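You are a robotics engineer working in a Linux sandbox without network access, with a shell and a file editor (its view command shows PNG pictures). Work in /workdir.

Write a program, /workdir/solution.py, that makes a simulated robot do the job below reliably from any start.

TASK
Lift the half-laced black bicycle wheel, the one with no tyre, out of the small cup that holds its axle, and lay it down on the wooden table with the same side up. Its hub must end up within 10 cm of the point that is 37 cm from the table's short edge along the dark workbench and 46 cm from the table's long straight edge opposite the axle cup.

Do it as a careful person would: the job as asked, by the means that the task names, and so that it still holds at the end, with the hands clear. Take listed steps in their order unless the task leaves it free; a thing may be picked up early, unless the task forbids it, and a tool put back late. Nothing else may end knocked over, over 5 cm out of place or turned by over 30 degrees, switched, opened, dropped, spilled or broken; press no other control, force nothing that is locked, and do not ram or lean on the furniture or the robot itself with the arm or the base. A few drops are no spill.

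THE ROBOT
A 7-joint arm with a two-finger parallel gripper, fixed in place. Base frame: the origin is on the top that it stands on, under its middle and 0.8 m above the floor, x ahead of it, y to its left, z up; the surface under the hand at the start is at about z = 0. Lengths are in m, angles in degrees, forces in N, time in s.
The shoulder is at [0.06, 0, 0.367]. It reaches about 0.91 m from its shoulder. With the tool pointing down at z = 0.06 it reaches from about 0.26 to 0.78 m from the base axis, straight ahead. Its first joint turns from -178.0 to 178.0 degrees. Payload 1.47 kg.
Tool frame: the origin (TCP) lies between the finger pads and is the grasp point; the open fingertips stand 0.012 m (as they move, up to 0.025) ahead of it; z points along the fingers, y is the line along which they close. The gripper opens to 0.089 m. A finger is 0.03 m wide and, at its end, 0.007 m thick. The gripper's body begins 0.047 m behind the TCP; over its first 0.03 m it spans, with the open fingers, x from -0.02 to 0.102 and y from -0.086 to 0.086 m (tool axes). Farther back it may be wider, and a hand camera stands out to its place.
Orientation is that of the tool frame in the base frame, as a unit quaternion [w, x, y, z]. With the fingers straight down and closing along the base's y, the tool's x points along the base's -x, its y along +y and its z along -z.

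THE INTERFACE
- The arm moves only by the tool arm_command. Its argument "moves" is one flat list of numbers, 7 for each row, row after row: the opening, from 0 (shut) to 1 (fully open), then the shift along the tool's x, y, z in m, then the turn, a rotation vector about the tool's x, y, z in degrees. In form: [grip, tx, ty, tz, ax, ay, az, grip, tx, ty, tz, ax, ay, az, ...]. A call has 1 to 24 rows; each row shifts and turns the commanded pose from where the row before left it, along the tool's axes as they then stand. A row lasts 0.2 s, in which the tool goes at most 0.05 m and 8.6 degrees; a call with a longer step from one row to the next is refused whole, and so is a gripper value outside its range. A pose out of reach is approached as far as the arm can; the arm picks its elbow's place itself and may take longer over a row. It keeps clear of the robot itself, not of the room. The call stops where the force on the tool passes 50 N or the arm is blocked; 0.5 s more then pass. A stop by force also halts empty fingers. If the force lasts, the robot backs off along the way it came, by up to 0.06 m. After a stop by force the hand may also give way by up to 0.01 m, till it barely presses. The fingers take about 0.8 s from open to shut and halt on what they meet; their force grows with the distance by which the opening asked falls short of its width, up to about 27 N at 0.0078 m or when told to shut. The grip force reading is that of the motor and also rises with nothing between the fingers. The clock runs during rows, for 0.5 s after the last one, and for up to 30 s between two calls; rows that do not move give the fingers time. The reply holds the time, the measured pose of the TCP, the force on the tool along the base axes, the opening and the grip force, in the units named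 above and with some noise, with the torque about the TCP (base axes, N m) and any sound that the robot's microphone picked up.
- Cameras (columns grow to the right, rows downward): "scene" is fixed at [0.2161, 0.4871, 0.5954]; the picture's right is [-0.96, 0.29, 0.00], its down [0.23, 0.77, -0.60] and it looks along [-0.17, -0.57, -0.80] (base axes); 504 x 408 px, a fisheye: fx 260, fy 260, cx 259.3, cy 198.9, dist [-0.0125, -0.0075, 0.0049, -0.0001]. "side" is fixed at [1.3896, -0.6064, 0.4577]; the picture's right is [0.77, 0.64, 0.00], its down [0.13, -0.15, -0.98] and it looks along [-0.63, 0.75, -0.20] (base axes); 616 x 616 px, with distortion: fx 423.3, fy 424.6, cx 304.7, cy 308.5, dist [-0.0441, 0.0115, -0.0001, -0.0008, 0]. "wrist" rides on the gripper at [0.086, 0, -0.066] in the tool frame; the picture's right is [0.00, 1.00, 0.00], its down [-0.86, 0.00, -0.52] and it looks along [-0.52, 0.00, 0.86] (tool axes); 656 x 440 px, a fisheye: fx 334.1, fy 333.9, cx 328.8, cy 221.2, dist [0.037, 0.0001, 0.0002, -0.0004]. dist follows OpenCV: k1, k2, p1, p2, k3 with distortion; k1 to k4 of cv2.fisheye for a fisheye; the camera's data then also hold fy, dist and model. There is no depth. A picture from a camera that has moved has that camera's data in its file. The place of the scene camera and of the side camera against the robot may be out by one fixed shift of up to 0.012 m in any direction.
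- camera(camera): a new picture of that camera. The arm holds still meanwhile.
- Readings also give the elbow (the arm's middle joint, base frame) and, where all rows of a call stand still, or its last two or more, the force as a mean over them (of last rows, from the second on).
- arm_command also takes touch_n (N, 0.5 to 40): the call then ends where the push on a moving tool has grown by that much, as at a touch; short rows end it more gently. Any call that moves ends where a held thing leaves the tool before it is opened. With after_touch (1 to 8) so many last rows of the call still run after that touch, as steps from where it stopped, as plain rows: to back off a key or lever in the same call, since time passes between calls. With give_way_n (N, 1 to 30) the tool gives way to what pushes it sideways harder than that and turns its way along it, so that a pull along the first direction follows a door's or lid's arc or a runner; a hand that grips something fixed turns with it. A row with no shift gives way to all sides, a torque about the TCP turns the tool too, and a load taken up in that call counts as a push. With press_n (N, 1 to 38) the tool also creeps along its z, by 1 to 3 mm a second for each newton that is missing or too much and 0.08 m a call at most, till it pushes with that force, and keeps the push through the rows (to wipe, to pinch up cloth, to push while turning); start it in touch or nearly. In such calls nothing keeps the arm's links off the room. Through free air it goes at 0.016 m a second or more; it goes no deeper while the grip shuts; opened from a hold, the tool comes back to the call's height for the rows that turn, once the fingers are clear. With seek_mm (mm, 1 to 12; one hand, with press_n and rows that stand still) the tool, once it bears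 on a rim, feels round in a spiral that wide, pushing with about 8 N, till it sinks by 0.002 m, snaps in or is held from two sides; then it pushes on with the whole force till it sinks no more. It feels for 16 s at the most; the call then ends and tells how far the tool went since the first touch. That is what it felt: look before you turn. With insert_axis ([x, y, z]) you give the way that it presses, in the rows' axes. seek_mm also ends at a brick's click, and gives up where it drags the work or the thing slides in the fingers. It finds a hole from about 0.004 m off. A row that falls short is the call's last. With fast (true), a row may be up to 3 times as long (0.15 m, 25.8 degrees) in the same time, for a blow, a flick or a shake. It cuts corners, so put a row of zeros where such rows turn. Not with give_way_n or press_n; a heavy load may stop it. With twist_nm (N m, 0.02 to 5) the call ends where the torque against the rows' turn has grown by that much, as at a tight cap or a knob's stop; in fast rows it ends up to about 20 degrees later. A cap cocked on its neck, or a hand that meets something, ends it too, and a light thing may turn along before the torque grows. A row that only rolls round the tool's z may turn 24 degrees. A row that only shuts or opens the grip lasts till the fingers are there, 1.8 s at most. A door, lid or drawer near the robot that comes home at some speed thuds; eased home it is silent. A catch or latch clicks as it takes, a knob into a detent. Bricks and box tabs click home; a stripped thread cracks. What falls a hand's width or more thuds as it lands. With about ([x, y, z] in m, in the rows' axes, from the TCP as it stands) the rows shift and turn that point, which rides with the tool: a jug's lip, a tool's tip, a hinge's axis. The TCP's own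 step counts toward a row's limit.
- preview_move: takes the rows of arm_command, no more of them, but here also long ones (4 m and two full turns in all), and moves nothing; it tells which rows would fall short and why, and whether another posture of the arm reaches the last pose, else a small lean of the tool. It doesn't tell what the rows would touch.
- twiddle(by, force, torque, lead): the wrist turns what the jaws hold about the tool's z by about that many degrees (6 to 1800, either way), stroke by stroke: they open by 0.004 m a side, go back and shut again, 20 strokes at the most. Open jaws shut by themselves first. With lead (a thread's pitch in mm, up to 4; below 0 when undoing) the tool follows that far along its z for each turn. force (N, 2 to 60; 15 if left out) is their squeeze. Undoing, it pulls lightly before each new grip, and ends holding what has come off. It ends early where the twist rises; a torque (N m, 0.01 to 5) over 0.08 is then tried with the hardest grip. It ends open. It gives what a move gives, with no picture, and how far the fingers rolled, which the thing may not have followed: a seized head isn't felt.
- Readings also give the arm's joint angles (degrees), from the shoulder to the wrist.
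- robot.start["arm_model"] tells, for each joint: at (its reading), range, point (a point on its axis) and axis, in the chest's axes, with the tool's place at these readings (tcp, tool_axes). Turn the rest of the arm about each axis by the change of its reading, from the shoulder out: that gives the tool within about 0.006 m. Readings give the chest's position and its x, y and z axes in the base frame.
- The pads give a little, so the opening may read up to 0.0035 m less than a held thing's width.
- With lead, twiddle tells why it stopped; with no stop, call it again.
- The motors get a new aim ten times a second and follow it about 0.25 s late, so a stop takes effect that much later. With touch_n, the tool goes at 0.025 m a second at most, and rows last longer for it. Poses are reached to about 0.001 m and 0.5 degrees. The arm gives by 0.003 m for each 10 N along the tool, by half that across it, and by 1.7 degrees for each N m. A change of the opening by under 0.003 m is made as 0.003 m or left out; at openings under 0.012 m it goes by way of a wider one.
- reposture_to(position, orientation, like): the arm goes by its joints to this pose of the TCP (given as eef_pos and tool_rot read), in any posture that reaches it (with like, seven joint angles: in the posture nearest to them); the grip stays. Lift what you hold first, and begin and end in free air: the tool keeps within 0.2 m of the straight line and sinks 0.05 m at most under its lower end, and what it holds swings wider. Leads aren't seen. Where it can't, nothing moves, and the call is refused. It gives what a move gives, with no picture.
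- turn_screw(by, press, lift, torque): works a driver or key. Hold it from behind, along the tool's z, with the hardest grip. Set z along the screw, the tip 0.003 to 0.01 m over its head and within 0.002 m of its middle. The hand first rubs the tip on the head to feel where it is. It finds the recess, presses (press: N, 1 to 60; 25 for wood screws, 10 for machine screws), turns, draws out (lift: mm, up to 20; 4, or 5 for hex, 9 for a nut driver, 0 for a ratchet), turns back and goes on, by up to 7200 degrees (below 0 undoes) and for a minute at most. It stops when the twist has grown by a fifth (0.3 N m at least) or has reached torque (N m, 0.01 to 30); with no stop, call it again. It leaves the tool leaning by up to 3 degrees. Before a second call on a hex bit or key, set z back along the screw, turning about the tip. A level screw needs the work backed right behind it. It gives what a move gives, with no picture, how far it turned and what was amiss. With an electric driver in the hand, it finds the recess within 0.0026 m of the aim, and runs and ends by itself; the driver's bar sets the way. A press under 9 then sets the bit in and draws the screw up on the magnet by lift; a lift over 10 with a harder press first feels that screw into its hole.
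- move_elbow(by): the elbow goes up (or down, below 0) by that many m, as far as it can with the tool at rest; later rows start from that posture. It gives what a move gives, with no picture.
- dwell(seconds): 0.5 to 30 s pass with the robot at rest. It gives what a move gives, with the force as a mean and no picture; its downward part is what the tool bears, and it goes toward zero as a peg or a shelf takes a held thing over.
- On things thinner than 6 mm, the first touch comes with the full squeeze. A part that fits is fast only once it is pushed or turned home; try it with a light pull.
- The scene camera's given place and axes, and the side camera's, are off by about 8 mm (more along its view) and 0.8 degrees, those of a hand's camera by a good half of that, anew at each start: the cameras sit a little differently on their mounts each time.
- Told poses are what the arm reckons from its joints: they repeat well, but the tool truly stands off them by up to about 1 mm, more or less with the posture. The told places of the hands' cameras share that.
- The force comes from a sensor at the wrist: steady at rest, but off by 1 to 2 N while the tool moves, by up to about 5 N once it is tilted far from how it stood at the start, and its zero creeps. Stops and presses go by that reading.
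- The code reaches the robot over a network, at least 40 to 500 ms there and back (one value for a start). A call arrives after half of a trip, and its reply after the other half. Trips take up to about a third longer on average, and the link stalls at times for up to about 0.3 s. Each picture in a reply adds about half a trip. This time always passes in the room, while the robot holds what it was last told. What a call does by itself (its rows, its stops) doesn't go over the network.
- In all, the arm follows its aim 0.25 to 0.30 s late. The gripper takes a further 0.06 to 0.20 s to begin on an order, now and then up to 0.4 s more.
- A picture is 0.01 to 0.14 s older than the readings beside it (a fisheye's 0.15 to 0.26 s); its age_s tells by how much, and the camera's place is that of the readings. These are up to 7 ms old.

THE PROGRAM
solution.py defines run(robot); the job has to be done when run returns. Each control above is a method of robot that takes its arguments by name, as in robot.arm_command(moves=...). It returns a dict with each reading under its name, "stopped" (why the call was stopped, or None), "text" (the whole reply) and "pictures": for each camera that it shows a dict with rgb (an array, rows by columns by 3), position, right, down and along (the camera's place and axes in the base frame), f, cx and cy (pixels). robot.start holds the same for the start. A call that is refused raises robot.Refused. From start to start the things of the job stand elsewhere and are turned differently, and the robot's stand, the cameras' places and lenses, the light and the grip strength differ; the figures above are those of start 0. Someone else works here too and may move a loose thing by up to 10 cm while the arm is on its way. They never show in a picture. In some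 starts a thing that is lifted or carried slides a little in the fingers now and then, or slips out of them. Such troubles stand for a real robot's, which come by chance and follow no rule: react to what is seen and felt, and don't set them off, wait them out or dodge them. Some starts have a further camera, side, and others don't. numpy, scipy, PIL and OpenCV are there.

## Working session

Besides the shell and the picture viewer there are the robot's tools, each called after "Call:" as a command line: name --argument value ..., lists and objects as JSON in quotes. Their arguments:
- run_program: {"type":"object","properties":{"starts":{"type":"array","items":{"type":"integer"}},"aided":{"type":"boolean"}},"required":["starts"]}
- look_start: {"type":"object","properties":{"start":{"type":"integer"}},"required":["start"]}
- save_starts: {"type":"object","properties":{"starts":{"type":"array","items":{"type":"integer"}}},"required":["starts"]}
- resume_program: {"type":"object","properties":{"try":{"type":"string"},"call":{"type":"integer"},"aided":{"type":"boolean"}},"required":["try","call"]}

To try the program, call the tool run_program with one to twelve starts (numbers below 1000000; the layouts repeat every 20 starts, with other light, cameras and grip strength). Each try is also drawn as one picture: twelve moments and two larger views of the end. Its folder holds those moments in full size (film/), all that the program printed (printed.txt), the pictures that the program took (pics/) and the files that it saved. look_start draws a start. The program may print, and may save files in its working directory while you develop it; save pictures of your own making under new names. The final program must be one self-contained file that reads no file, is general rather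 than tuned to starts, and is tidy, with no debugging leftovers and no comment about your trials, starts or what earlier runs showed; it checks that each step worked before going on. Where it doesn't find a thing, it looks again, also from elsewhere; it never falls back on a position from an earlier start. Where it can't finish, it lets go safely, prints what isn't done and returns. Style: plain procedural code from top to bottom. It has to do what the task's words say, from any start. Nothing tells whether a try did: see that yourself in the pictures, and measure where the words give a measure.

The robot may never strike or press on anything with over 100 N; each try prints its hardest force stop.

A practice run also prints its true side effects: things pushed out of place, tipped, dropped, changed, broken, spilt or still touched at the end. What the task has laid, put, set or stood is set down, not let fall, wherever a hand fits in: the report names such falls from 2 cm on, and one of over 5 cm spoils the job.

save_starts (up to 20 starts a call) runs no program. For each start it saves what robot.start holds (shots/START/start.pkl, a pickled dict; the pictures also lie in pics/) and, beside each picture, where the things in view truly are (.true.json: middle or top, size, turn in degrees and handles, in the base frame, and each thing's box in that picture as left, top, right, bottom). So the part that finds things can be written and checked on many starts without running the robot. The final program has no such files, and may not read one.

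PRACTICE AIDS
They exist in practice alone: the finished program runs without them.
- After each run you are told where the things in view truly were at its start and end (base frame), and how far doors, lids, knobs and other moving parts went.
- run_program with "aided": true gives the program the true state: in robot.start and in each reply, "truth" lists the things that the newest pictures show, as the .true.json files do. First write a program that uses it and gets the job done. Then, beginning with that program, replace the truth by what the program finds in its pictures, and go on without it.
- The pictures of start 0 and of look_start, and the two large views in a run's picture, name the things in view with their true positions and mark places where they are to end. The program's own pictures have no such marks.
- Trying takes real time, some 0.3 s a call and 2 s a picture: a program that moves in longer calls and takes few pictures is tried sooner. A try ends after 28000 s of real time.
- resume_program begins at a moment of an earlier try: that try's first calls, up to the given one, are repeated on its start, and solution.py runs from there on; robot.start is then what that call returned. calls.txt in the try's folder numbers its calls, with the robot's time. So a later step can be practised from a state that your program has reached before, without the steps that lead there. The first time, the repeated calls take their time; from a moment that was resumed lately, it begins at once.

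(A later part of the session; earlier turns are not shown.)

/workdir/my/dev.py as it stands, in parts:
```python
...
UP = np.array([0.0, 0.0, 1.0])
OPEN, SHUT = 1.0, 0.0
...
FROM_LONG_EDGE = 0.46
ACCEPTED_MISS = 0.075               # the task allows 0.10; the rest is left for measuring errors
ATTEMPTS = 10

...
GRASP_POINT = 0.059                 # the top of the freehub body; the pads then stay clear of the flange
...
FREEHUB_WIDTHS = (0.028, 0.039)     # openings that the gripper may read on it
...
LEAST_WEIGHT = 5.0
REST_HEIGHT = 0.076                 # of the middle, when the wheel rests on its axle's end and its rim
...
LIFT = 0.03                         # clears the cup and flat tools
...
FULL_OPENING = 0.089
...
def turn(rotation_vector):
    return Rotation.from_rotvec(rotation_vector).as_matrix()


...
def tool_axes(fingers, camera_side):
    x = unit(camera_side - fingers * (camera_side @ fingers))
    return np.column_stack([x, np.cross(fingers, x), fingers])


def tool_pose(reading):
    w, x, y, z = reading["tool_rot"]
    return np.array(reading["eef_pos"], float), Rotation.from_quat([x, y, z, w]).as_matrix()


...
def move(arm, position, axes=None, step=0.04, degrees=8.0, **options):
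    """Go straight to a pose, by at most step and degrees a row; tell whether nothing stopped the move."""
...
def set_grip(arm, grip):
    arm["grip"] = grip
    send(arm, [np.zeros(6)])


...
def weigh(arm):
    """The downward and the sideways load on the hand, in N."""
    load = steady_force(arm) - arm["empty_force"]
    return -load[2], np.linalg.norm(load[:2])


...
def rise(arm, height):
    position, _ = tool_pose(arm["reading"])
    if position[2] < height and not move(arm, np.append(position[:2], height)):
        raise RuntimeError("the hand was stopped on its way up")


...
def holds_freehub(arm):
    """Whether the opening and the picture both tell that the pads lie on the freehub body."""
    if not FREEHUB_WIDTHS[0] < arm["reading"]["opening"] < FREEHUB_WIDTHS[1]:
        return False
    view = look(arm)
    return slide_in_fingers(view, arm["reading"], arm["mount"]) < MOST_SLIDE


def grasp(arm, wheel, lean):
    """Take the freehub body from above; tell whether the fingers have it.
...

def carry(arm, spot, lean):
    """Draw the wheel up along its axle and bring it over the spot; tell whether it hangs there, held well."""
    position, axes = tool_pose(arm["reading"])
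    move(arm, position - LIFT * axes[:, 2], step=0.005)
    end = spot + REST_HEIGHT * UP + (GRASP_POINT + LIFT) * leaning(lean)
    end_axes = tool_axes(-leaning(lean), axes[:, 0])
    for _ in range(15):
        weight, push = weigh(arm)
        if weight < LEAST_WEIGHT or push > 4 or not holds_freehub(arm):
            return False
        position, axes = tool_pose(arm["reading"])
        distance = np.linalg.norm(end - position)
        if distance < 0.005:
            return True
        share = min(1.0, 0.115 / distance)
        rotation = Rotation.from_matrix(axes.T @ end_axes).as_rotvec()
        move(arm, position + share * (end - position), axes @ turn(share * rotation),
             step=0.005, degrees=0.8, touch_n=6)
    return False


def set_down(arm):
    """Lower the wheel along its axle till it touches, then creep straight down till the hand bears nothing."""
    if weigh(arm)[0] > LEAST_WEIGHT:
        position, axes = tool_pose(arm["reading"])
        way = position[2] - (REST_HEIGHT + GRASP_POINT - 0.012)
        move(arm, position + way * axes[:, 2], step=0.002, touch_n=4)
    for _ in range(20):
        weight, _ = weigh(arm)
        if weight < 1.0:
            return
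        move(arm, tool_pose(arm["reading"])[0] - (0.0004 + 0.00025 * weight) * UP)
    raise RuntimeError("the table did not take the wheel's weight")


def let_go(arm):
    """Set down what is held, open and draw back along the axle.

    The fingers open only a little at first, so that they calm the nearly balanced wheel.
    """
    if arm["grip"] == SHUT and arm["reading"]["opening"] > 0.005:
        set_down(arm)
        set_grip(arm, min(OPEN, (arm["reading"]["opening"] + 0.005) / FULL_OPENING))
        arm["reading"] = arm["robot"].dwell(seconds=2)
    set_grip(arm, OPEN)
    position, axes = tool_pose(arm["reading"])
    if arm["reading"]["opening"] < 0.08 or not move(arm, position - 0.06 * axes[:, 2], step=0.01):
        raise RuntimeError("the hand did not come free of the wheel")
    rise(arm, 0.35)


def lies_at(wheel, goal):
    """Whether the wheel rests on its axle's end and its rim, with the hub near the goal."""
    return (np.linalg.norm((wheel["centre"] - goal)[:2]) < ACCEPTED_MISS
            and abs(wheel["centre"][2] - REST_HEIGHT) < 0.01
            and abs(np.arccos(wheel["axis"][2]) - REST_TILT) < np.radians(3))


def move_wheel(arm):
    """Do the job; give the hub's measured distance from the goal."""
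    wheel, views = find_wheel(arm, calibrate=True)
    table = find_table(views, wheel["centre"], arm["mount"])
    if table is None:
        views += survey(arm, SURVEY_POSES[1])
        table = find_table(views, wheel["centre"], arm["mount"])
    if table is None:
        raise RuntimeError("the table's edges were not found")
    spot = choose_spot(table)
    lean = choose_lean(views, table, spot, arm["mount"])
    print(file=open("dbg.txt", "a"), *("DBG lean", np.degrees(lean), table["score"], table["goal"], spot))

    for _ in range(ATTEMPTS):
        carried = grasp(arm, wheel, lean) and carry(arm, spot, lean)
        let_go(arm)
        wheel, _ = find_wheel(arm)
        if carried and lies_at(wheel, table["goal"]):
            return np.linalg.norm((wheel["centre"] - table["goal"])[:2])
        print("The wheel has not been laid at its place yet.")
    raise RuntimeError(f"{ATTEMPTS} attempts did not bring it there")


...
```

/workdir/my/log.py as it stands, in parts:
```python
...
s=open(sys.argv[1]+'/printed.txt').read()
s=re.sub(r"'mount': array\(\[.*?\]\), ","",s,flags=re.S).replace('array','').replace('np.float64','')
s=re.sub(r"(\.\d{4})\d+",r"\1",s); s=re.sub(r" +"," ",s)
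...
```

```bash
cd /workdir && for s in 016_start3119 016_start3116 016_start88134; do echo == $s; sed -E 's/DBG //; s/array//g; s/np.float64//g; s/; the commanded pose.*(got|one) \[/ [/; s/the force on the tool changed by as much as was asked/touch/; s/ None$//' runs/$s/dbg.txt | cut -c1-130; done; cat runs/01[56]*/dbg.txt | grep shows | awk '{printf "%.2f\n",$3/$4}' | sort -n | head -8 | xargs
```

```text
== 016_start3119
fine (([0.7265, 0.1144, 0.0768]), (-135.0), (10.9), ([-0., -1., -4., -2., -1., -8.]))
shows 112 131 [0.  0.5]
lean -135.0 0.7822077981570437 [ 0.54971349 -0.1966983   0.        ] [ 0.54971349 -0.1966983   0.        ]
shows 71 94 [0.5   1.375]
weigh 38.4 [0.7188, 0.1062, 0.1354] [0.3, 0.3, 0.0] [-0.05, 0.05, 0.0] 0.0888 0.1
slide -0.001 37.1
weigh 45.3 [0.7146, 0.1029, 0.1657] [0.4, 0.2, -8.8] [-0.1, 0.13, 0.01] 0.0348 24.6
slide -0.002 33.6
stop stopped in row 20: touch [0.6725, 0.0255, 0.1645] [0.3, 0.3, -8.6] 0.034
weigh 52.3 [0.6725, 0.0256, 0.1645] [0.4, 0.2, -8.6] [-0.1, 0.12, 0.01] 0.034 23.0
slide 0.004 34.4
stop stopped in row 13: touch [0.6447, -0.0216, 0.1616] [0.3, -0.4, -8.7] 0.0324
weigh 57.8 [0.6447, -0.0215, 0.1645] [0.3, 0.1, -8.7] [-0.1, 0.12, 0.01] 0.0324 25.1
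slide 0.011 31.3
weigh 60.1 [0.6447, -0.0214, 0.1645] [0.2, 0.2, -8.7] [-0.1, 0.1, 0.0] 0.0324 25.1
stop stopped in row 12: touch [0.6474, -0.0184, 0.1467] [0.0, 0.3, -7.1] 0.0324
weigh 64.1 [0.6478, -0.0186, 0.1467] [0.3, 0.1, -8.2] [-0.11, 0.09, 0.01] 0.0324 24.4
weigh 66.0 [0.648, -0.0191, 0.1465] [-0.1, -0.4, -0.7] [-0.08, 0.09, 0.02] 0.0324 24.7
fine (([ 0.6547, -0.0117,  0.0743]), (-142.0), (10.4), ([-0., -1., -4., -2., -1., -8.]))
shows 116 131 [0.  0.5]
shows 84 98 [0.5 0.5]
weigh 110.6 [0.6452, -0.0177, 0.132] [0.3, 0.1, -0.1] [-0.03, 0.03, 0.0] 0.0888 0.1
slide -0.001 36.1
weigh 116.5 [0.6413, -0.0216, 0.1633] [-0.1, -0.7, 2.4] [-0.06, 0.03, 0.01] 0.0188 25.0
weigh 117.6 [0.6413, -0.0216, 0.1633] [-0.1, -0.6, 2.4] [-0.07, 0.03, 0.01] 0.0188 24.7
weigh 118.7 [0.6413, -0.0216, 0.1633] [0.0, -0.6, 2.4] [-0.05, 0.04, 0.01] 0.0188 24.8
fine (([ 0.6536, -0.0125,  0.0743]), (-142.0), (10.4), ([-0., -1., -4., -2., -1., -8.]))
shows 113 131 [0.  0.5]
shows 81 95 [0.5 0.5]
weigh 162.9 [0.6458, -0.0192, 0.1336] [0.3, 0.2, -0.2] [-0.03, 0.04, 0.01] 0.0888 0.0
slide -0.002 32.6
weigh 168.7 [0.6413, -0.0223, 0.1623] [0.3, 0.2, -8.8] [-0.12, 0.12, 0.0] 0.0312 25.3
slide 0.014 36.0
weigh 171.0 [0.6413, -0.0223, 0.1623] [0.3, 0.1, -8.9] [-0.1, 0.12, 0.0] 0.0312 24.5
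stop stopped in row 8: touch [0.643, -0.0211, 0.1523] [0.5, 0.0, -7.7] 0.0312
weigh 174.2 [0.6432, -0.0211, 0.1523] [0.3, 0.0, -8.7] [-0.09, 0.12, 0.01] 0.0312 25.1
weigh 176.1 [0.6436, -0.0214, 0.1521] [0.0, -0.7, -0.8] [-0.13, 0.08, 0.02] 0.0312 25.2
fine (([ 0.6535, -0.0138,  0.0743]), (-142.0), (10.5), ([-0., -1., -4., -2., -1., -8.]))
shows 109 132 [0.  0.5]
shows 78 95 [0.5 1. ]
weigh 222.2 [0.6442, -0.021, 0.1328] [0.3, 0.3, 0.0] [-0.04, 0.06, 0.01] 0.0888 0.2
slide -0.001 33.6
stop stopped in row 7: the held thing left the tool [0.6413, -0.0237, 0.1623] [-0.5, -0.5, 0.1] 0.0188
weigh 228.2 [0.6411, -0.024, 0.1623] [-0.3, -0.4, -0.3] [-0.22, 0.16, 0.0] 0.0188 25.2
weigh 229.3 [0.6411, -0.024, 0.1623] [-0.3, -0.6, -0.2] [-0.19, 0.14, 0.0] 0.0188 24.9
weigh 230.4 [0.6411, -0.024, 0.1623] [-0.2, -0.4, -0.2] [-0.21, 0.16, 0.0] 0.0188 24.8
fine (([ 0.6522, -0.0135,  0.0743]), (-144.0), (10.5), ([-0., -1., -4., -2., -1., -8.]))
shows 108 131 [0.  0.5]
shows 80 95 [0.5 1. ]
weigh 274.6 [0.6429, -0.0201, 0.1312] [0.3, 0.2, -0.3] [-0.03, 0.04, 0.01] 0.0888 0.1
slide -0.002 35.4
weigh 281.8 [0.6386, -0.0228, 0.1603] [0.3, 0.2, -8.9] [-0.09, 0.11, 0.0] 0.0344 25.1
slide -0.002 34.7
stop stopped in row 8: touch [0.6248, -0.0497, 0.1628] [0.1, 0.5, -0.3] 0.0348
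weigh 286.2 [0.6237, -0.0496, 0.1614] [0.1, -0.1, -0.2] [-0.11, 0.07, 0.0] 0.0188 25.1
weigh 287.3 [0.6238, -0.0495, 0.1614] [-0.2, -0.1, -0.2] [-0.12, 0.05, 0.0] 0.0188 24.6
weigh 288.4 [0.6238, -0.0495, 0.1614] [-0.3, -0.1, -0.1] [-0.11, 0.05, 0.0] 0.0188 24.7
fine (([ 0.6369, -0.0407,  0.0744]), (-144.0), (10.3), ([-0., -1., -4., -2., -1., -8.]))
shows 108 131 [0.5 0.5]
shows 84 96 [0.5 0.5]
weigh 334.4 [0.6282, -0.0472, 0.133] [0.3, 0.5, -0.4] [-0.08, 0.04, 0.01] 0.0888 0.0
slide -0.001 35.7
weigh 340.6 [0.6234, -0.0504, 0.1621] [0.3, 0.5, -9.0] [-0.13, 0.1, 0.0] 0.0344 24.7
slide -0.001 33.1
stop stopped in row 24: touch [0.5721, -0.1456, 0.1626] [0.0, 0.4, -9.1] 0.0332
weigh 348.3 [0.5722, -0.1455, 0.1626] [-0.1, 0.4, -9.1] [-0.12, 0.06, 0.0] 0.0332 22.3
slide 0.004 35.5
weigh 354.2 [0.5381, -0.209, 0.1635] [0.2, 0.4, -9.2] [-0.13, 0.09, 0.01] 0.0332 22.9
slide 0.004 32.4
weigh 356.5 [0.5381, -0.209, 0.1635] [0.3, 0.4, -9.2] [-0.13, 0.1, 0.0] 0.0332 22.4
stop stopped in row 15: touch [0.5416, -0.2058, 0.1392] [0.3, 0.5, -9.0] 0.0332
weigh 361.2 [0.5411, -0.2057, 0.1396] [0.3, 0.2, -9.0] [-0.1, 0.11, 0.02] 0.0332 22.6
weigh 363.1 [0.5413, -0.2059, 0.1392] [-0.3, -0.2, -1.1] [-0.11, 0.07, 0.01] 0.0332 22.4
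fine (([ 0.5615, -0.1755,  0.0745]), (71.0), (10.4), ([-0., -1., -4., -2., -1., -8.]))
shows 110 132 [0.5 1. ]
== 016_start3116
fine (([0.6886, 0.2218, 0.0766]), (-135.0), (10.9), ([-1., -1.,  8., -2., -7., -4.]))
shows 108 128 [0.5 0.5]
lean -135.0 0.7556424827137088 [ 0.51185064 -0.08936512  0.        ] [ 0.51185064 -0.08936512  0.        ]
shows 74 91 [0. 1.]
weigh 52.8 [0.6808, 0.214, 0.1338] [-0.1, 0.1, 0.1] [-0.03, -0.01, -0.01] 0.0889 0.0
slide -0.002 31.1
stop stopped in row 7: the held thing left the tool [0.6774, 0.2097, 0.1652] [-0.7, -0.7, 1.1] 0.0187
weigh 61.1 [0.6773, 0.2095, 0.1651] [-0.8, -0.3, 0.3] [-0.03, -0.01, -0.04] 0.0187 26.6
weigh 62.6 [0.6773, 0.2095, 0.1651] [-0.6, -0.5, 0.1] [-0.03, 0.0, -0.03] 0.0187 26.1
weigh 64.1 [0.6773, 0.2095, 0.1651] [-0.6, -0.6, 0.2] [-0.03, -0.01, -0.02] 0.0187 26.0
fine (([0.6879, 0.221 , 0.0763]), (-135.0), (10.9), ([-1., -1.,  8., -2., -7., -4.]))
shows 107 130 [0.5 0.5]
shows 73 90 [0.5 1. ]
weigh 122.8 [0.6814, 0.2122, 0.1343] [0.0, 0.3, 0.1] [-0.04, 0.0, -0.02] 0.0889 0.0
slide -0.003 30.1
weigh 131.9 [0.6768, 0.2081, 0.1646] [0.0, 0.3, -8.6] [-0.12, 0.07, -0.02] 0.0347 25.4
slide -0.003 25.0
weigh 141.3 [0.621, 0.1097, 0.1649] [-0.1, 0.5, -8.6] [-0.16, 0.07, -0.02] 0.0343 25.4
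slide -0.003 27.6
weigh 150.8 [0.5639, 0.0106, 0.1644] [-0.1, 0.5, -8.5] [-0.15, 0.08, -0.03] 0.0343 26.2
slide -0.003 29.1
stop stopped in row 9: touch [0.5479, -0.0185, 0.1644] [0.1, -0.1, -8.7] 0.0331
weigh 157.2 [0.5481, -0.0181, 0.1644] [-0.1, 0.4, -8.4] [-0.11, 0.05, -0.02] 0.0331 25.9
slide 0.004 29.6
weigh 166.2 [0.499, -0.1003, 0.1622] [0.1, 0.4, -8.5] [-0.11, 0.1, -0.01] 0.0331 25.2
slide 0.005 30.5
weigh 170.0 [0.499, -0.1003, 0.1622] [0.0, 0.5, -8.5] [-0.12, 0.08, -0.02] 0.0331 25.8
stop stopped in row 14: touch [0.5021, -0.0974, 0.1402] [0.1, 0.5, -8.5] 0.0331
weigh 175.2 [0.5024, -0.0977, 0.1405] [-0.1, 0.5, -8.6] [-0.12, 0.04, -0.01] 0.0331 25.8
weigh 178.0 [0.5025, -0.0985, 0.1401] [-0.6, 0.6, 0.5] [0.09, -0.12, 0.12] 0.0331 26.2
fine (([ 0.5082, -0.097 ,  0.0739]), (-129.0), (10.2), ([-1., -1.,  8., -2., -7., -4.]))
shows 110 131 [0.5 1. ]
== 016_start88134
fine (([0.69  , 0.0801, 0.0772]), (-135.0), (11.0), ([ 3., -0.,  7., -0.,  0., -2.]))
shows 111 129 [0.  0.5]
lean -135.0 0.7787726402826123 [ 0.51325268 -0.23098991  0.        ] [ 0.51325268 -0.23098991  0.        ]
shows 74 91 [0.5 0.5]
weigh 45.9 [0.6811, 0.0728, 0.1354] [0.0, -0.1, 0.1] [0.0, 0.02, 0.0] 0.0888 0.1
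slide 0.002 31.2
weigh 53.1 [0.6776, 0.0686, 0.1643] [0.0, -0.2, -8.5] [-0.05, 0.08, 0.0] 0.0347 27.4
slide 0.001 27.6
weigh 62.0 [0.6216, -0.0311, 0.1647] [0.0, -0.1, -8.6] [-0.05, 0.09, 0.0] 0.0347 28.2
slide 0.001 29.6
stop stopped in row 23: touch [0.5648, -0.1302, 0.1646] [0.1, 0.0, -8.4] 0.0336
weigh 71.1 [0.5648, -0.1301, 0.1645] [0.0, 0.0, -8.4] [-0.06, 0.11, 0.0] 0.0336 28.1
slide 0.009 27.5
weigh 74.4 [0.5648, -0.1302, 0.1645] [0.1, -0.1, -8.4] [-0.05, 0.11, 0.0] 0.0336 28.0
stop stopped in row 15: touch [0.5679, -0.1268, 0.141] [-0.1, 0.1, -7.5] 0.0336
weigh 79.5 [0.5683, -0.127, 0.141] [0.2, -0.1, -8.4] [-0.05, 0.12, 0.0] 0.0336 27.6
weigh 81.9 [0.5679, -0.1274, 0.1409] [0.4, -0.5, -0.3] [-0.02, -0.02, 0.0] 0.0336 27.3
fine (([ 0.576 , -0.1216,  0.0748]), (-141.0), (10.3), ([ 3., -0.,  7., -0.,  0., -2.]))
shows 106 130 [0.5 0.5]
shows 81 92 [0.25 0.5 ]
weigh 137.8 [0.5678, -0.1283, 0.1323] [0.0, 0.0, 0.2] [-0.03, 0.01, 0.01] 0.0888 0.0
slide 0.0 31.5
weigh 145.3 [0.5629, -0.1316, 0.1615] [0.2, -0.1, -8.6] [-0.05, 0.11, 0.0] 0.0344 28.1
slide -0.001 29.2
stop stopped in row 15: touch [0.5313, -0.1907, 0.1635] [0.3, 0.1, 0.0] 0.0347
weigh 152.4 [0.5309, -0.1904, 0.1632] [0.1, -0.3, 0.9] [-0.08, 0.03, -0.01] 0.0189 28.2
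weigh 153.8 [0.5309, -0.1904, 0.1632] [0.0, -0.4, 1.1] [-0.06, 0.01, 0.0] 0.0189 28.4
weigh 155.1 [0.5308, -0.1904, 0.1632] [0.0, -0.4, 1.0] [-0.07, 0.01, -0.01] 0.0189 27.9
fine (([ 0.5414, -0.1799,  0.0748]), (-150.0), (10.3), ([ 3., -0.,  7., -0.,  0., -2.]))
shows 107 130 [0.5 1. ]
shows 82 91 [0.  0.5]
weigh 210.7 [0.5327, -0.1849, 0.1326] [0.2, 0.0, 0.2] [-0.03, 0.03, 0.0] 0.0888 0.1
slide -0.001 28.6
weigh 218.0 [0.5276, -0.1873, 0.1618] [0.3, 0.2, -8.6] [-0.08, 0.12, 0.0] 0.0344 28.1
slide -0.002 26.0
weigh 224.7 [0.5007, -0.2435, 0.1635] [0.2, 0.1, -8.6] [-0.1, 0.1, 0.0] 0.0344 28.1
slide -0.001 25.9
weigh 227.9 [0.5007, -0.2435, 0.1634] [0.1, 0.0, -8.6] [-0.08, 0.08, 0.0] 0.0344 27.8
stop stopped in row 19: touch [0.5048, -0.2386, 0.1324] [0.3, -0.2, -8.3] 0.0344
weigh 234.0 [0.505, -0.2388, 0.1326] [0.3, -0.1, -8.4] [-0.08, 0.12, 0.02] 0.0344 28.0
weigh 236.4 [0.5049, -0.2394, 0.1323] [0.3, -0.5, -0.4] [0.0, 0.01, 0.02] 0.0344 27.6
fine (([ 0.513 , -0.2298,  0.0745]), (-144.0), (10.3), ([ 3., -0.,  7., -0.,  0., -2.]))
shows 110 130 [0.5 1. ]
0.76 0.76 0.76 0.77 0.77 0.78 0.78 0.79
```

View /workdir/runs/016_start3119/film.png

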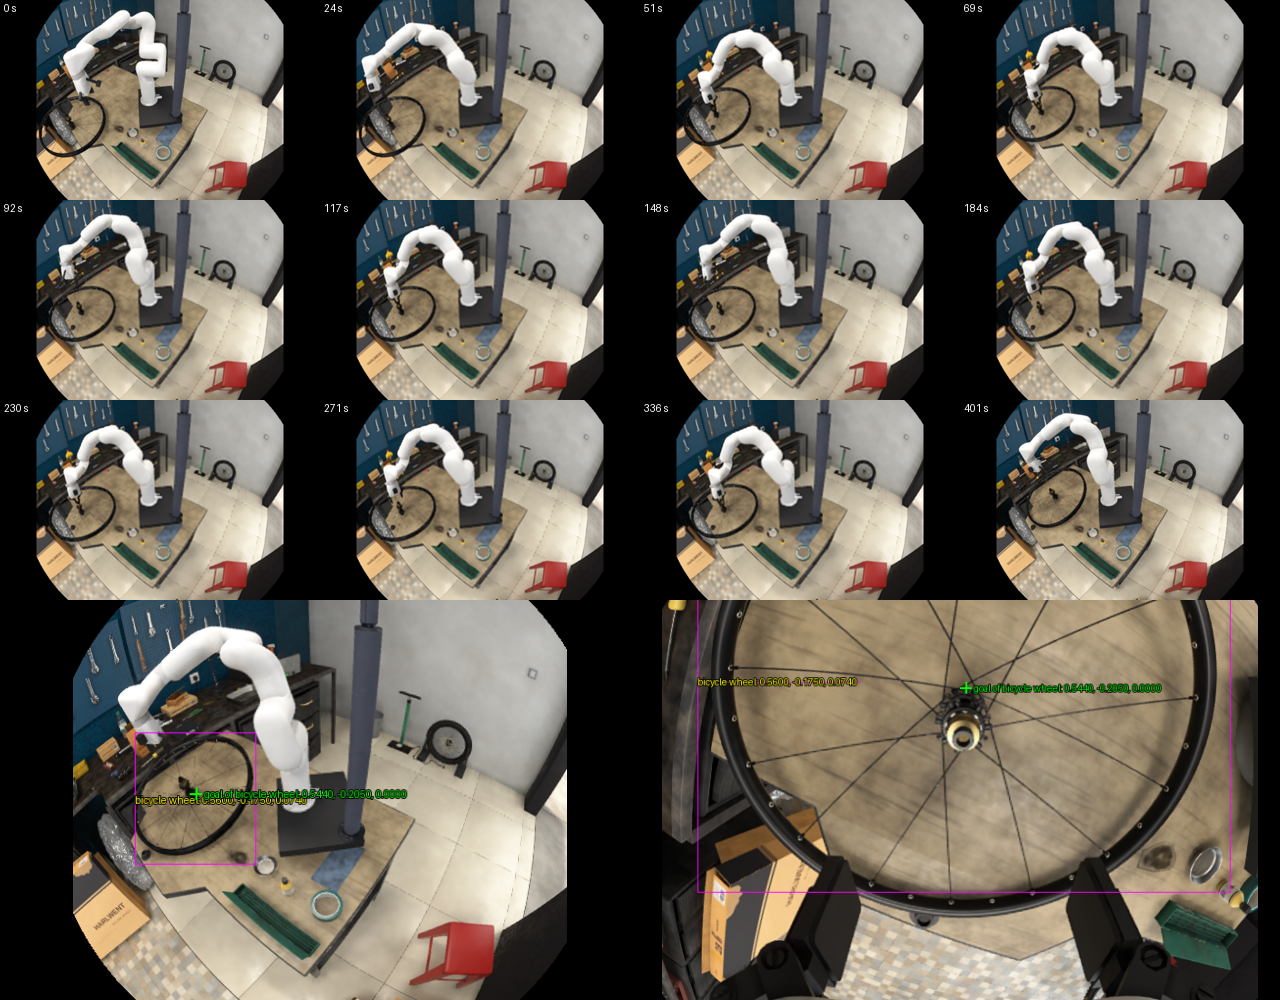

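```bash
cd /workdir && cp my/dev.py my/v3.py && python - <<'EOF'
s=open('my/dev.py').read()
def cut(a,b,new=''):
    global s
    assert s.count(a)==1,(s.count(a),a)
    i=s.index(a); j=s.index(b,i+1)
    s=s[:i]+new+s[j:]
def rep(a,b):
    global s
    assert s.count(a)==1,(s.count(a),a)
    s=s.replace(a,b)
cut('def carry(','def lies_at(','''def carry(arm, spot, lean):
    """Draw the wheel up along its axle and bring it toward the spot, as far as it hangs free and is held well."""
    position, axes = tool_pose(arm["reading"])
    move(arm, position - LIFT * axes[:, 2], step=0.005)
    end = spot + REST_HEIGHT * UP + (GRASP_POINT + LIFT) * leaning(lean)
    end_axes = tool_axes(-leaning(lean), axes[:, 0])
    for _ in range(15):
        weight, push = weigh(arm)
        position, axes = tool_pose(arm["reading"])
        distance = np.linalg.norm(end - position)
        if distance < 0.005 or weight < LEAST_WEIGHT or push > 4 or not holds_freehub(arm):
            return
        share = min(1.0, 0.115 / distance)
        rotation = Rotation.from_matrix(axes.T @ end_axes).as_rotvec()
        move(arm, position + share * (end - position), axes @ turn(share * rotation),
             step=0.005, degrees=0.8, touch_n=6)


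def grips_something(arm):
    return arm["grip"] == SHUT and arm["reading"]["opening"] > 0.005


def set_down(arm):
    """Lower the wheel along its axle till it touches, then creep straight down till the hand bears nothing.

    Tell whether the wheel was held all the way down.
    """
    if not grips_something(arm):
        return False
    hanging = weigh(arm)[0] > LEAST_WEIGHT
    if hanging:
        position, axes = tool_pose(arm["reading"])
        way = position[2] - (REST_HEIGHT + GRASP_POINT - 0.012)
        move(arm, position + way * axes[:, 2], step=0.002, touch_n=4)
    for _ in range(20):
        weight, _ = weigh(arm)
        if weight < 1.0:
            return hanging and arm["reading"]["opening"] > FREEHUB_WIDTHS[0]
        move(arm, tool_pose(arm["reading"])[0] - (0.0004 + 0.00025 * weight) * UP)
    raise RuntimeError("the table did not take the wheel's weight")


def let_go(arm):
    """Open and draw back along the axle.

    The wheel nearly balances on its axle's end, so the loosened fingers first ease it onto its rim.
    """
    if grips_something(arm):
        set_grip(arm, min(OPEN, (arm["reading"]["opening"] + 0.005) / FULL_OPENING))
        position, axes = tool_pose(arm["reading"])
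        downhill = -np.sign(axes[2, 1]) * axes[:, 1]
        move(arm, position + 0.01 * downhill, step=0.001, touch_n=3)
        arm["reading"] = arm["robot"].dwell(seconds=2)
        print(file=open("dbg.txt", "a"), *("DBG nudge", np.round(1000 * (tool_pose(arm["reading"])[0] - position) @ downhill, 1), np.round(arm["reading"]["force"] - arm["empty_force"], 1)))
    set_grip(arm, OPEN)
    position, axes = tool_pose(arm["reading"])
    if arm["reading"]["opening"] < 0.08 or not move(arm, position - 0.06 * axes[:, 2], step=0.01):
        raise RuntimeError("the hand did not come free of the wheel")
    rise(arm, 0.35)


''')
rep('''        carried = grasp(arm, wheel, lean) and carry(arm, spot, lean)
''','''        if grasp(arm, wheel, lean):
            carry(arm, spot, lean)
        laid = set_down(arm)
''')
rep('if carried and lies_at','if laid and lies_at')
rep('''    try:
        let_go(arm)
''','''    try:
        set_down(arm)
        let_go(arm)
''')
rep('ATTEMPTS = 10','ATTEMPTS = 15')
rep('ACCEPTED_MISS = 0.075 ','ACCEPTED_MISS = 0.07  ')
open('my/dev.py','w').write(s)
EOF
cp my/dev.py solution.py && cat >> solution.py <<'EOF'


_leaning, _carry = leaning, carry
def carry(arm, spot, lean):
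    global leaning
    leaning = lambda a: _leaning(a, np.radians(8.0))
    _carry(arm, spot, lean)
    leaning = _leaning
EOF
python -c "import solution"
```

```text
(no output)
```

Call:
run_program --starts '[43,36,41,42,44,45,46,48,49,50]' --aided true

```text
start 43: the program ran to its end; ended at 143 s after 76 calls; force stops 0; side effects: none; picture: runs/017_start43/film.png
truly, at the start (base frame, m): bicycle wheel middle [0.69, 0.15, 0.077], turned -64.0 degrees; lacing table top [0.262, -0.064, 0.0], turned -45.0 degrees; nipple dish middle [0.163, 0.248, 0.011], turned -45.0 degrees; bottle cap middle [0.092, 0.347, 0.089], turned -45.0 degrees
truly, at the end (base frame, m): bicycle wheel middle [0.512, -0.165, 0.074], turned -66.0 degrees; lacing table top [0.262, -0.064, 0.0], turned -45.0 degrees
Done: the wheel lies on the table, its hub 0.4 cm from the goal.

start 36: the program ran to its end; ended at 160 s after 97 calls; force stops 0; side effects: bicycle wheel was let fall 3 cm into its place; picture: runs/017_start36/film.png
truly, at the start (base frame, m): bicycle wheel middle [0.69, 0.221, 0.077], turned -64.0 degrees; lacing table top [0.262, 0.007, 0.0], turned -45.0 degrees
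truly, at the end (base frame, m): bicycle wheel middle [0.628, 0.073, 0.073], turned -63.0 degrees; lacing table top [0.262, 0.007, 0.0], turned -45.0 degrees
The wheel has not been laid at its place yet.
Not done: the wheel is not known to lie at its place, because the arm did not get to [0.7  0.1  0.32].

start 41: the program ran to its end; ended at 120 s after 78 calls; force stops 0; side effects: none; picture: runs/017_start41/film.png
truly, at the start (base frame, m): bicycle wheel middle [0.69, 0.15, 0.077], turned -64.0 degrees; lacing table top [0.262, -0.064, 0.0], turned -45.0 degrees
truly, at the end (base frame, m): bicycle wheel middle [0.536, -0.148, 0.074], turned -67.0 degrees; lacing table top [0.262, -0.064, 0.0], turned -45.0 degrees
Done: the wheel lies on the table, its hub 2.6 cm from the goal.

start 42: the program ran to its end; ended at 116 s after 74 calls; force stops 0; side effects: none; picture: runs/017_start42/film.png
truly, at the start (base frame, m): bicycle wheel middle [0.655, 0.185, 0.077], turned -64.0 degrees; lacing table top [0.226, -0.028, 0.0], turned -45.0 degrees; bottle cap middle [0.056, 0.382, 0.089], turned -45.0 degrees; nipple dish middle [0.127, 0.283, 0.011], turned -45.0 degrees; oil bottle middle [0.056, 0.382, 0.047], turned -45.0 degrees; spoke box lid middle [0.135, 0.503, 0.058], turned to 115.0 degrees (shut 0.0, open 150.0); spoke box middle [0.109, 0.477, 0.015], turned -45.0 degrees; spare spoke middle [0.099, 0.467, 0.005], turned -139.0 degrees; spare spoke middle [0.106, 0.474, 0.005], turned -139.0 degrees; spare spoke middle [0.113, 0.481, 0.005], turned -139.0 degrees; spare spoke middle [0.12, 0.488, 0.005], turned -139.0 degrees
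truly, at the end (base frame, m): bicycle wheel middle [0.516, -0.097, 0.074], turned -67.0 degrees; lacing table top [0.226, -0.028, 0.0], turned -45.0 degrees
truly, parts that move: spoke box lid turns from 0 (shut) to 150 (open) degrees: 115 at the start, 115 to 115 on the way, 115 at the end
Done: the wheel lies on the table, its hub 4.7 cm from the goal.

start 44: the program ran to its end; ended at 190 s after 117 calls; force stops 0; side effects: none; picture: runs/017_start44/film.png
truly, at the start (base frame, m): bicycle wheel middle [0.655, 0.115, 0.077], turned -64.0 degrees; lacing table top [0.226, -0.099, 0.0], turned -45.0 degrees
truly, at the end (base frame, m): bicycle wheel middle [0.502, -0.201, 0.074], turned -65.0 degrees; lacing table top [0.226, -0.099, 0.0], turned -45.0 degrees
The wheel has not been laid at its place yet.
Done: the wheel lies on the table, its hub 2.3 cm from the goal.

start 45: the program ran to its end; ended at 180 s after 116 calls; force stops 0; side effects: none; picture: runs/017_start45/film.png
truly, at the start (base frame, m): bicycle wheel middle [0.69, 0.15, 0.077], turned -64.0 degrees; lacing table top [0.262, -0.064, 0.0], turned -45.0 degrees; nipple dish middle [0.163, 0.248, 0.011], turned -45.0 degrees; bottle cap middle [0.092, 0.347, 0.089], turned -45.0 degrees
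truly, at the end (base frame, m): bicycle wheel middle [0.511, -0.162, 0.074], turned -64.0 degrees; lacing table top [0.262, -0.064, 0.0], turned -45.0 degrees
The wheel has not been laid at its place yet.
Done: the wheel lies on the table, its hub 0.2 cm from the goal.

start 46: the program ran to its end; ended at 145 s after 76 calls; force stops 0; side effects: none; picture: runs/017_start46/film.png
truly, at the start (base frame, m): bicycle wheel middle [0.725, 0.115, 0.077], turned -64.0 degrees; lacing table top [0.297, -0.099, 0.0], turned -45.0 degrees
truly, at the end (base frame, m): bicycle wheel middle [0.545, -0.199, 0.074], turned -65.0 degrees; lacing table top [0.297, -0.099, 0.0], turned -45.0 degrees
Done: the wheel lies on the table, its hub 0.4 cm from the goal.

start 48: the program ran to its end; ended at 172 s after 116 calls; force stops 0; side effects: none; picture: runs/017_start48/film.png
truly, at the start (base frame, m): bicycle wheel middle [0.655, 0.185, 0.077], turned -64.0 degrees; lacing table top [0.226, -0.028, 0.0], turned -45.0 degrees; spoke box lid middle [0.135, 0.503, 0.058], turned to 115.0 degrees (shut 0.0, open 150.0); bottle cap middle [0.056, 0.382, 0.089], turned -45.0 degrees; nipple dish middle [0.127, 0.283, 0.011], turned -45.0 degrees; spoke box middle [0.109, 0.477, 0.015], turned -45.0 degrees; spare spoke middle [0.12, 0.488, 0.005], turned -139.0 degrees; oil bottle middle [0.056, 0.382, 0.047], turned -45.0 degrees; spare spoke middle [0.113, 0.481, 0.005], turned -139.0 degrees; spare spoke middle [0.106, 0.474, 0.005], turned -139.0 degrees; spare spoke middle [0.099, 0.467, 0.005], turned -139.0 degrees
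truly, at the end (base frame, m): bicycle wheel middle [0.506, -0.122, 0.074], turned -64.0 degrees; lacing table top [0.226, -0.028, 0.0], turned -45.0 degrees
truly, parts that move: spoke box lid turns from 0 (shut) to 150 (open) degrees: 115 at the start, 115 to 115 on the way, 115 at the end
The wheel has not been laid at its place yet.
Done: the wheel lies on the table, its hub 2.8 cm from the goal.

start 49: the program ran to its end; ended at 115 s after 72 calls; force stops 0; side effects: none; picture: runs/017_start49/film.png
truly, at the start (base frame, m): bicycle wheel middle [0.619, 0.15, 0.077], turned -64.0 degrees; lacing table top [0.191, -0.064, 0.0], turned -45.0 degrees
truly, at the end (base frame, m): bicycle wheel middle [0.508, -0.144, 0.074], turned -67.0 degrees; lacing table top [0.191, -0.064, 0.0], turned -45.0 degrees
Done: the wheel lies on the table, its hub 6.7 cm from the goal.

start 50: the program ran to its end; ended at 204 s after 123 calls; force stops 0; side effects: none; picture: runs/017_start50/film.png
truly, at the start (base frame, m): bicycle wheel middle [0.69, 0.15, 0.077], turned -64.0 degrees; lacing table top [0.262, -0.064, 0.0], turned -45.0 degrees
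truly, at the end (base frame, m): bicycle wheel middle [0.534, -0.15, 0.074], turned -68.0 degrees; lacing table top [0.262, -0.064, 0.0], turned -45.0 degrees
The wheel has not been laid at its place yet.
Done: the wheel lies on the table, its hub 2.4 cm from the goal.
```

```bash
cd /workdir && for d in runs/017_*; do echo == ${d##*start}; grep -E "nudge|fine" $d/dbg.txt | tail -n +2 | sed -E 's/DBG //; s/array//g; s/np.float64//g' | cut -c1-70; done
```

```text
== 36
nudge -0.3 [-0.7 -0.7  0.4]
fine (([0.6803, 0.2018, 0.0855]), (-132.0), (12.4), ([  1.,  -4.,   8.
== 41
nudge -1.8 [0.2 0.7 5. ]
fine (([ 0.5362, -0.1474,  0.0739]), (22.0), (10.5), ([ 1.,  2.,  0., 
== 42
nudge -0.5 [ 0.2 -0.2  0.3]
fine (([ 0.5171, -0.0978,  0.0744]), (64.0), (10.5), ([ 3., -0., -6., 
== 43
nudge 7.3 [-0.1  0.1  0.4]
fine (([ 0.5127, -0.166 ,  0.0737]), (-140.0), (10.2), ([  2.,   2.,  
== 44
nudge 1.2 [0.2 0.  2.5]
fine (([ 0.5114, -0.1872,  0.0743]), (79.0), (0.4), ([-0., -1., -7.,  
nudge -0.6 [0.3 0.4 3.9]
fine (([ 0.5033, -0.2009,  0.0745]), (-116.0), (10.3), ([-0., -1., -7.
== 45
nudge 2.6 [1.5 0.8 0. ]
fine (([0.6888, 0.1496, 0.0776]), (-135.0), (10.8), ([ 4., -8.,  7.,  
nudge 0.3 [-0.1  0.5  4. ]
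fine (([ 0.5109, -0.1622,  0.0751]), (-140.0), (10.3), ([ 4., -8.,  7.
== 46
nudge 9.5 [ 1.7  2.1 -0.2]
fine (([ 0.5465, -0.1983,  0.0744]), (-140.0), (10.3), ([ 2.,  2.,  3.
== 48
nudge 5.8 [0.6 0.4 0.4]
fine (([0.635 , 0.1408, 0.0751]), (-140.0), (10.3), ([-0., -3., -1.,  
nudge 1.2 [-0.7 -0.5  2.4]
fine (([ 0.5078, -0.1225,  0.0752]), (-107.0), (10.2), ([-0., -3., -1.
== 49
nudge 1.4 [-0.7 -0.7  3.8]
fine (([ 0.5087, -0.1444,  0.0744]), (12.0), (10.9), ([ 3., -1., -6., 
== 50
nudge 6.2 [0.1 0.  2.3]
fine (([ 0.5218, -0.1556,  0.074 ]), (137.0), (0.1), ([ 3., -7., -4., 
nudge -0.4 [0.2 0.  2.3]
fine (([ 0.5344, -0.1494,  0.0745]), (25.0), (10.5), ([ 3., -7., -4., 
```

```bash
cd /workdir && for s in 017_start36 017_start41 017_start49 017_start43; do echo == $s; sed -E 's/DBG //; s/array//g; s/np.float64//g; s/; the commanded pose.*(got|one) \[/ [/; s/the force on the tool changed by as much as was asked/touch/; s/ None$//' runs/$s/dbg.txt | cut -c1-190 | tail -n 24; done; tail -25 runs/017_start36/calls.txt
```

```text
== 017_start36
shows 108 131 [0.  0.5]
lean -135.0 0.7288305959825088 [ 0.51380054 -0.0904494   0.        ] [ 0.51380054 -0.0904494   0.        ]
shows 75 91 [0. 1.]
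weigh 43.2 [0.6824, 0.2129, 0.1346] [-0.1, -0.1, 0.1] [0.02, -0.01, 0.0] 0.0888 0.1
slide -0.001 31.3
weigh 49.9 [0.6779, 0.2087, 0.1635] [0.0, 0.0, -8.6] [-0.07, 0.06, 0.0] 0.0349 28.0
slide -0.001 27.8
stop stopped in row 4: touch [0.6744, 0.1982, 0.1711] [-3.4, -2.7, 7.0] 0.0368
weigh 54.4 [0.6757, 0.1974, 0.1735] [-3.2, -3.1, 9.9] [-0.14, 0.22, -0.03] 0.0192 28.0
weigh 55.6 [0.6757, 0.1972, 0.1735] [-3.3, -3.1, 9.8] [-0.16, 0.19, -0.02] 0.0192 28.0
weigh 56.9 [0.6757, 0.1971, 0.1735] [-3.2, -3.2, 9.8] [-0.17, 0.19, -0.02] 0.0192 27.9
stop stopped in row 2: touch [0.6755, 0.1952, 0.1723] [-0.7, -0.8, 0.3] 0.0244
nudge -0.3 [-0.7 -0.7  0.4]
fine (([0.6803, 0.2018, 0.0855]), (-132.0), (12.4), ([  1.,  -4.,   8.,   7., -11.,   1.]))
shows 104 130 [0.5 0.5]
shows 73 90 [0.5 1. ]
weigh 110.8 [0.6714, 0.1926, 0.143] [0.0, 0.2, 0.1] [-0.02, 0.01, -0.01] 0.0888 0.0
slide -0.001 29.4
weigh 117.4 [0.6672, 0.1879, 0.1714] [0.2, 0.0, -8.6] [-0.08, 0.1, -0.01] 0.0349 28.2
slide -0.002 28.6
weigh 125.9 [0.6102, 0.0874, 0.1692] [-0.1, 0.4, -8.2] [-0.14, 0.05, -0.02] 0.0349 27.6
slide -0.001 30.9
stop stopped in row 11: touch [0.5887, 0.0465, 0.1695] [0.4, 0.9, 0.5] 0.0356
weigh 131.7 [0.5889, 0.0466, 0.1713] [-0.2, 0.1, 4.4] [0.0, 0.0, -0.01] 0.0 18.9
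== 017_start41
fine (([0.6899, 0.152 , 0.0765]), (-135.0), (10.9), ([ 1.,  2.,  0., -3.,  6., -1.]))
shows 105 130 [0.  0.5]
lean -135.0 0.7460117657489266 [ 0.51313226 -0.15908539  0.        ] [ 0.51313226 -0.15908539  0.        ]
shows 78 96 [0.5 1. ]
weigh 41.1 [0.6821, 0.1449, 0.1347] [-0.2, -0.1, 0.1] [0.02, -0.01, 0.0] 0.0888 0.1
slide 0.001 31.3
weigh 47.0 [0.6776, 0.1408, 0.1639] [-0.1, 0.0, -8.7] [-0.04, 0.06, -0.01] 0.0348 27.8
slide 0.0 27.7
weigh 54.8 [0.622, 0.0416, 0.1644] [-0.1, -0.1, -8.6] [-0.03, 0.05, 0.0] 0.0348 27.5
slide 0.0 27.9
weigh 62.6 [0.5652, -0.0595, 0.1646] [0.0, 0.0, -8.7] [-0.04, 0.06, 0.01] 0.0348 28.6
slide 0.0 30.8
weigh 70.1 [0.5092, -0.1613, 0.1638] [0.0, 0.0, -8.9] [-0.02, 0.05, 0.02] 0.0348 28.0
slide 0.0 28.6
weigh 73.4 [0.5046, -0.1674, 0.1646] [0.0, -0.2, -8.7] [0.0, 0.05, 0.0] 0.0348 27.6
weigh 74.5 [0.5046, -0.1674, 0.1646] [-0.1, -0.3, -8.8] [0.01, 0.03, 0.0] 0.0348 28.3
stop stopped in row 19: touch [0.5079, -0.1648, 0.1324] [-0.3, -0.1, -7.8] 0.0348
weigh 79.9 [0.5079, -0.1648, 0.1326] [-0.2, -0.1, -8.6] [-0.03, 0.02, 0.0] 0.0348 27.8
weigh 81.7 [0.5083, -0.1649, 0.1323] [-0.3, -0.7, -1.3] [-0.05, -0.04, 0.0] 0.0348 27.2
weigh 83.6 [0.5078, -0.1651, 0.1322] [0.6, 0.0, 1.9] [0.1, -0.18, 0.02] 0.0348 28.1
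stop stopped in row 2: touch [0.5072, -0.1649, 0.1315] [-0.1, 0.3, 3.7] 0.0396
nudge -1.8 [0.2 0.7 5. ]
fine (([ 0.5362, -0.1474,  0.0739]), (22.0), (10.5), ([ 1.,  2.,  0., -3.,  6., -1.]))
shows 100 130 [0.5 1. ]
== 017_start49
fine (([0.6198, 0.1514, 0.077 ]), (-134.0), (10.9), ([ 3., -1., -6.,  4., -5., -1.]))
shows 108 133 [0.  0.5]
lean -135.0 0.7403398975164636 [ 0.4430649  -0.15976234  0.        ] [ 0.48738125 -0.15194817  0.        ]
shows 75 96 [0.5 1. ]
weigh 39.7 [0.6122, 0.1436, 0.134] [-0.2, -0.3, 0.4] [0.04, -0.02, 0.0] 0.0887 0.0
slide -0.002 38.2
weigh 45.5 [0.6083, 0.1395, 0.163] [0.0, -0.1, -8.2] [-0.05, 0.08, 0.0] 0.0347 21.7
slide -0.002 33.2
weigh 53.4 [0.5621, 0.033, 0.1628] [0.1, -0.2, -8.6] [-0.04, 0.09, 0.01] 0.0347 21.8
slide -0.002 33.0
weigh 61.0 [0.5164, -0.0732, 0.1637] [-0.3, -0.1, -8.4] [-0.04, 0.01, 0.0] 0.0347 22.0
slide -0.002 32.9
weigh 68.1 [0.4789, -0.1614, 0.1641] [-0.4, -0.2, -8.5] [-0.02, -0.01, -0.01] 0.0347 22.2
weigh 69.2 [0.4789, -0.1614, 0.1641] [-0.4, -0.1, -8.5] [-0.03, -0.01, -0.01] 0.0347 21.8
stop stopped in row 19: touch [0.482, -0.1588, 0.1317] [-0.4, 0.0, -7.7] 0.0347
weigh 74.7 [0.4822, -0.1589, 0.132] [-0.3, 0.1, -8.4] [-0.07, 0.0, -0.01] 0.0347 22.1
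weigh 76.7 [0.4824, -0.1589, 0.1317] [-0.5, -0.4, -0.4] [-0.11, -0.06, 0.0] 0.0347 22.1
stop stopped in row 3: touch [0.4821, -0.1597, 0.1313] [-0.7, -1.2, 3.4] 0.0394
nudge 1.4 [-0.7 -0.7  3.8]
fine (([ 0.5087, -0.1444,  0.0744]), (12.0), (10.9), ([ 3., -1., -6.,  4., -5., -1.]))
shows 99 133 [0.5 3.5]
== 017_start43
fine (([0.6904, 0.1494, 0.0765]), (-134.0), (10.8), ([  2.,   2.,  -7., -11.,  -4., -11.]))
shows 109 130 [0.  0.5]
lean -135.0 0.7622113951428298 [ 0.51359775 -0.16175163  0.        ] [ 0.51359775 -0.16175163  0.        ]
shows 81 104 [0.5 1. ]
weigh 46.5 [0.6821, 0.1409, 0.1339] [0.0, 0.3, 0.0] [-0.06, 0.0, 0.0] 0.0888 0.0
slide -0.003 30.7
weigh 54.5 [0.678, 0.1366, 0.1639] [-0.2, 0.5, -8.4] [-0.15, 0.05, -0.01] 0.0348 28.2
slide -0.003 29.9
weigh 63.3 [0.6217, 0.0388, 0.1641] [0.0, 0.1, -8.4] [-0.08, 0.06, 0.0] 0.0348 27.5
slide -0.004 33.1
weigh 72.1 [0.5657, -0.0604, 0.165] [0.0, 0.3, -8.9] [-0.09, 0.06, 0.01] 0.0344 28.1
slide 0.001 31.3
weigh 80.7 [0.5091, -0.162, 0.1642] [0.3, 0.7, -8.8] [-0.15, 0.08, 0.0] 0.0344 27.4
slide 0.001 33.1
weigh 85.1 [0.5052, -0.1709, 0.164] [-0.2, 0.5, -8.6] [-0.14, 0.02, -0.01] 0.0344 27.8
weigh 86.4 [0.5052, -0.1709, 0.164] [-0.2, 0.6, -8.5] [-0.14, 0.03, -0.01] 0.0344 28.1
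stop stopped in row 16: touch [0.5079, -0.168, 0.137] [-0.5, 0.5, -7.3] 0.0344
weigh 91.8 [0.5082, -0.1682, 0.1372] [-0.3, 0.5, -8.4] [-0.12, 0.0, -0.01] 0.0344 28.1
weigh 94.2 [0.508, -0.1683, 0.137] [0.0, -0.2, -0.4] [-0.15, -0.05, 0.0] 0.0344 27.6
stop stopped in row 10: touch [0.5026, -0.1731, 0.1323] [0.1, 0.8, 0.7] 0.0388
nudge 7.3 [-0.1  0.1  0.4]
fine (([ 0.5127, -0.166 ,  0.0737]), (-140.0), (10.2), ([  2.,   2.,  -7., -11.,  -4., -11.]))
shows 112 131 [0.5  0.75]
73 118.7 s dwell
74 119.0 s camera
75 124.6 s arm_command
76 125.9 s dwell
77 127.1 s dwell
78 127.4 s camera
79 130.5 s arm_command
80 131.7 s dwell
81 133.9 s arm_command
82 136.1 s arm_command
83 138.4 s arm_command
84 139.5 s arm_command
85 142.2 s reposture_to
86 143.4 s dwell
87 143.7 s camera
88 147.2 s arm_command
89 148.4 s dwell
90 148.7 s camera
91 151.4 s arm_command
92 152.6 s dwell
93 152.8 s camera
94 157.2 s arm_command
95 158.1 s arm_command
96 159.1 s arm_command
97 160.0 s arm_command
```

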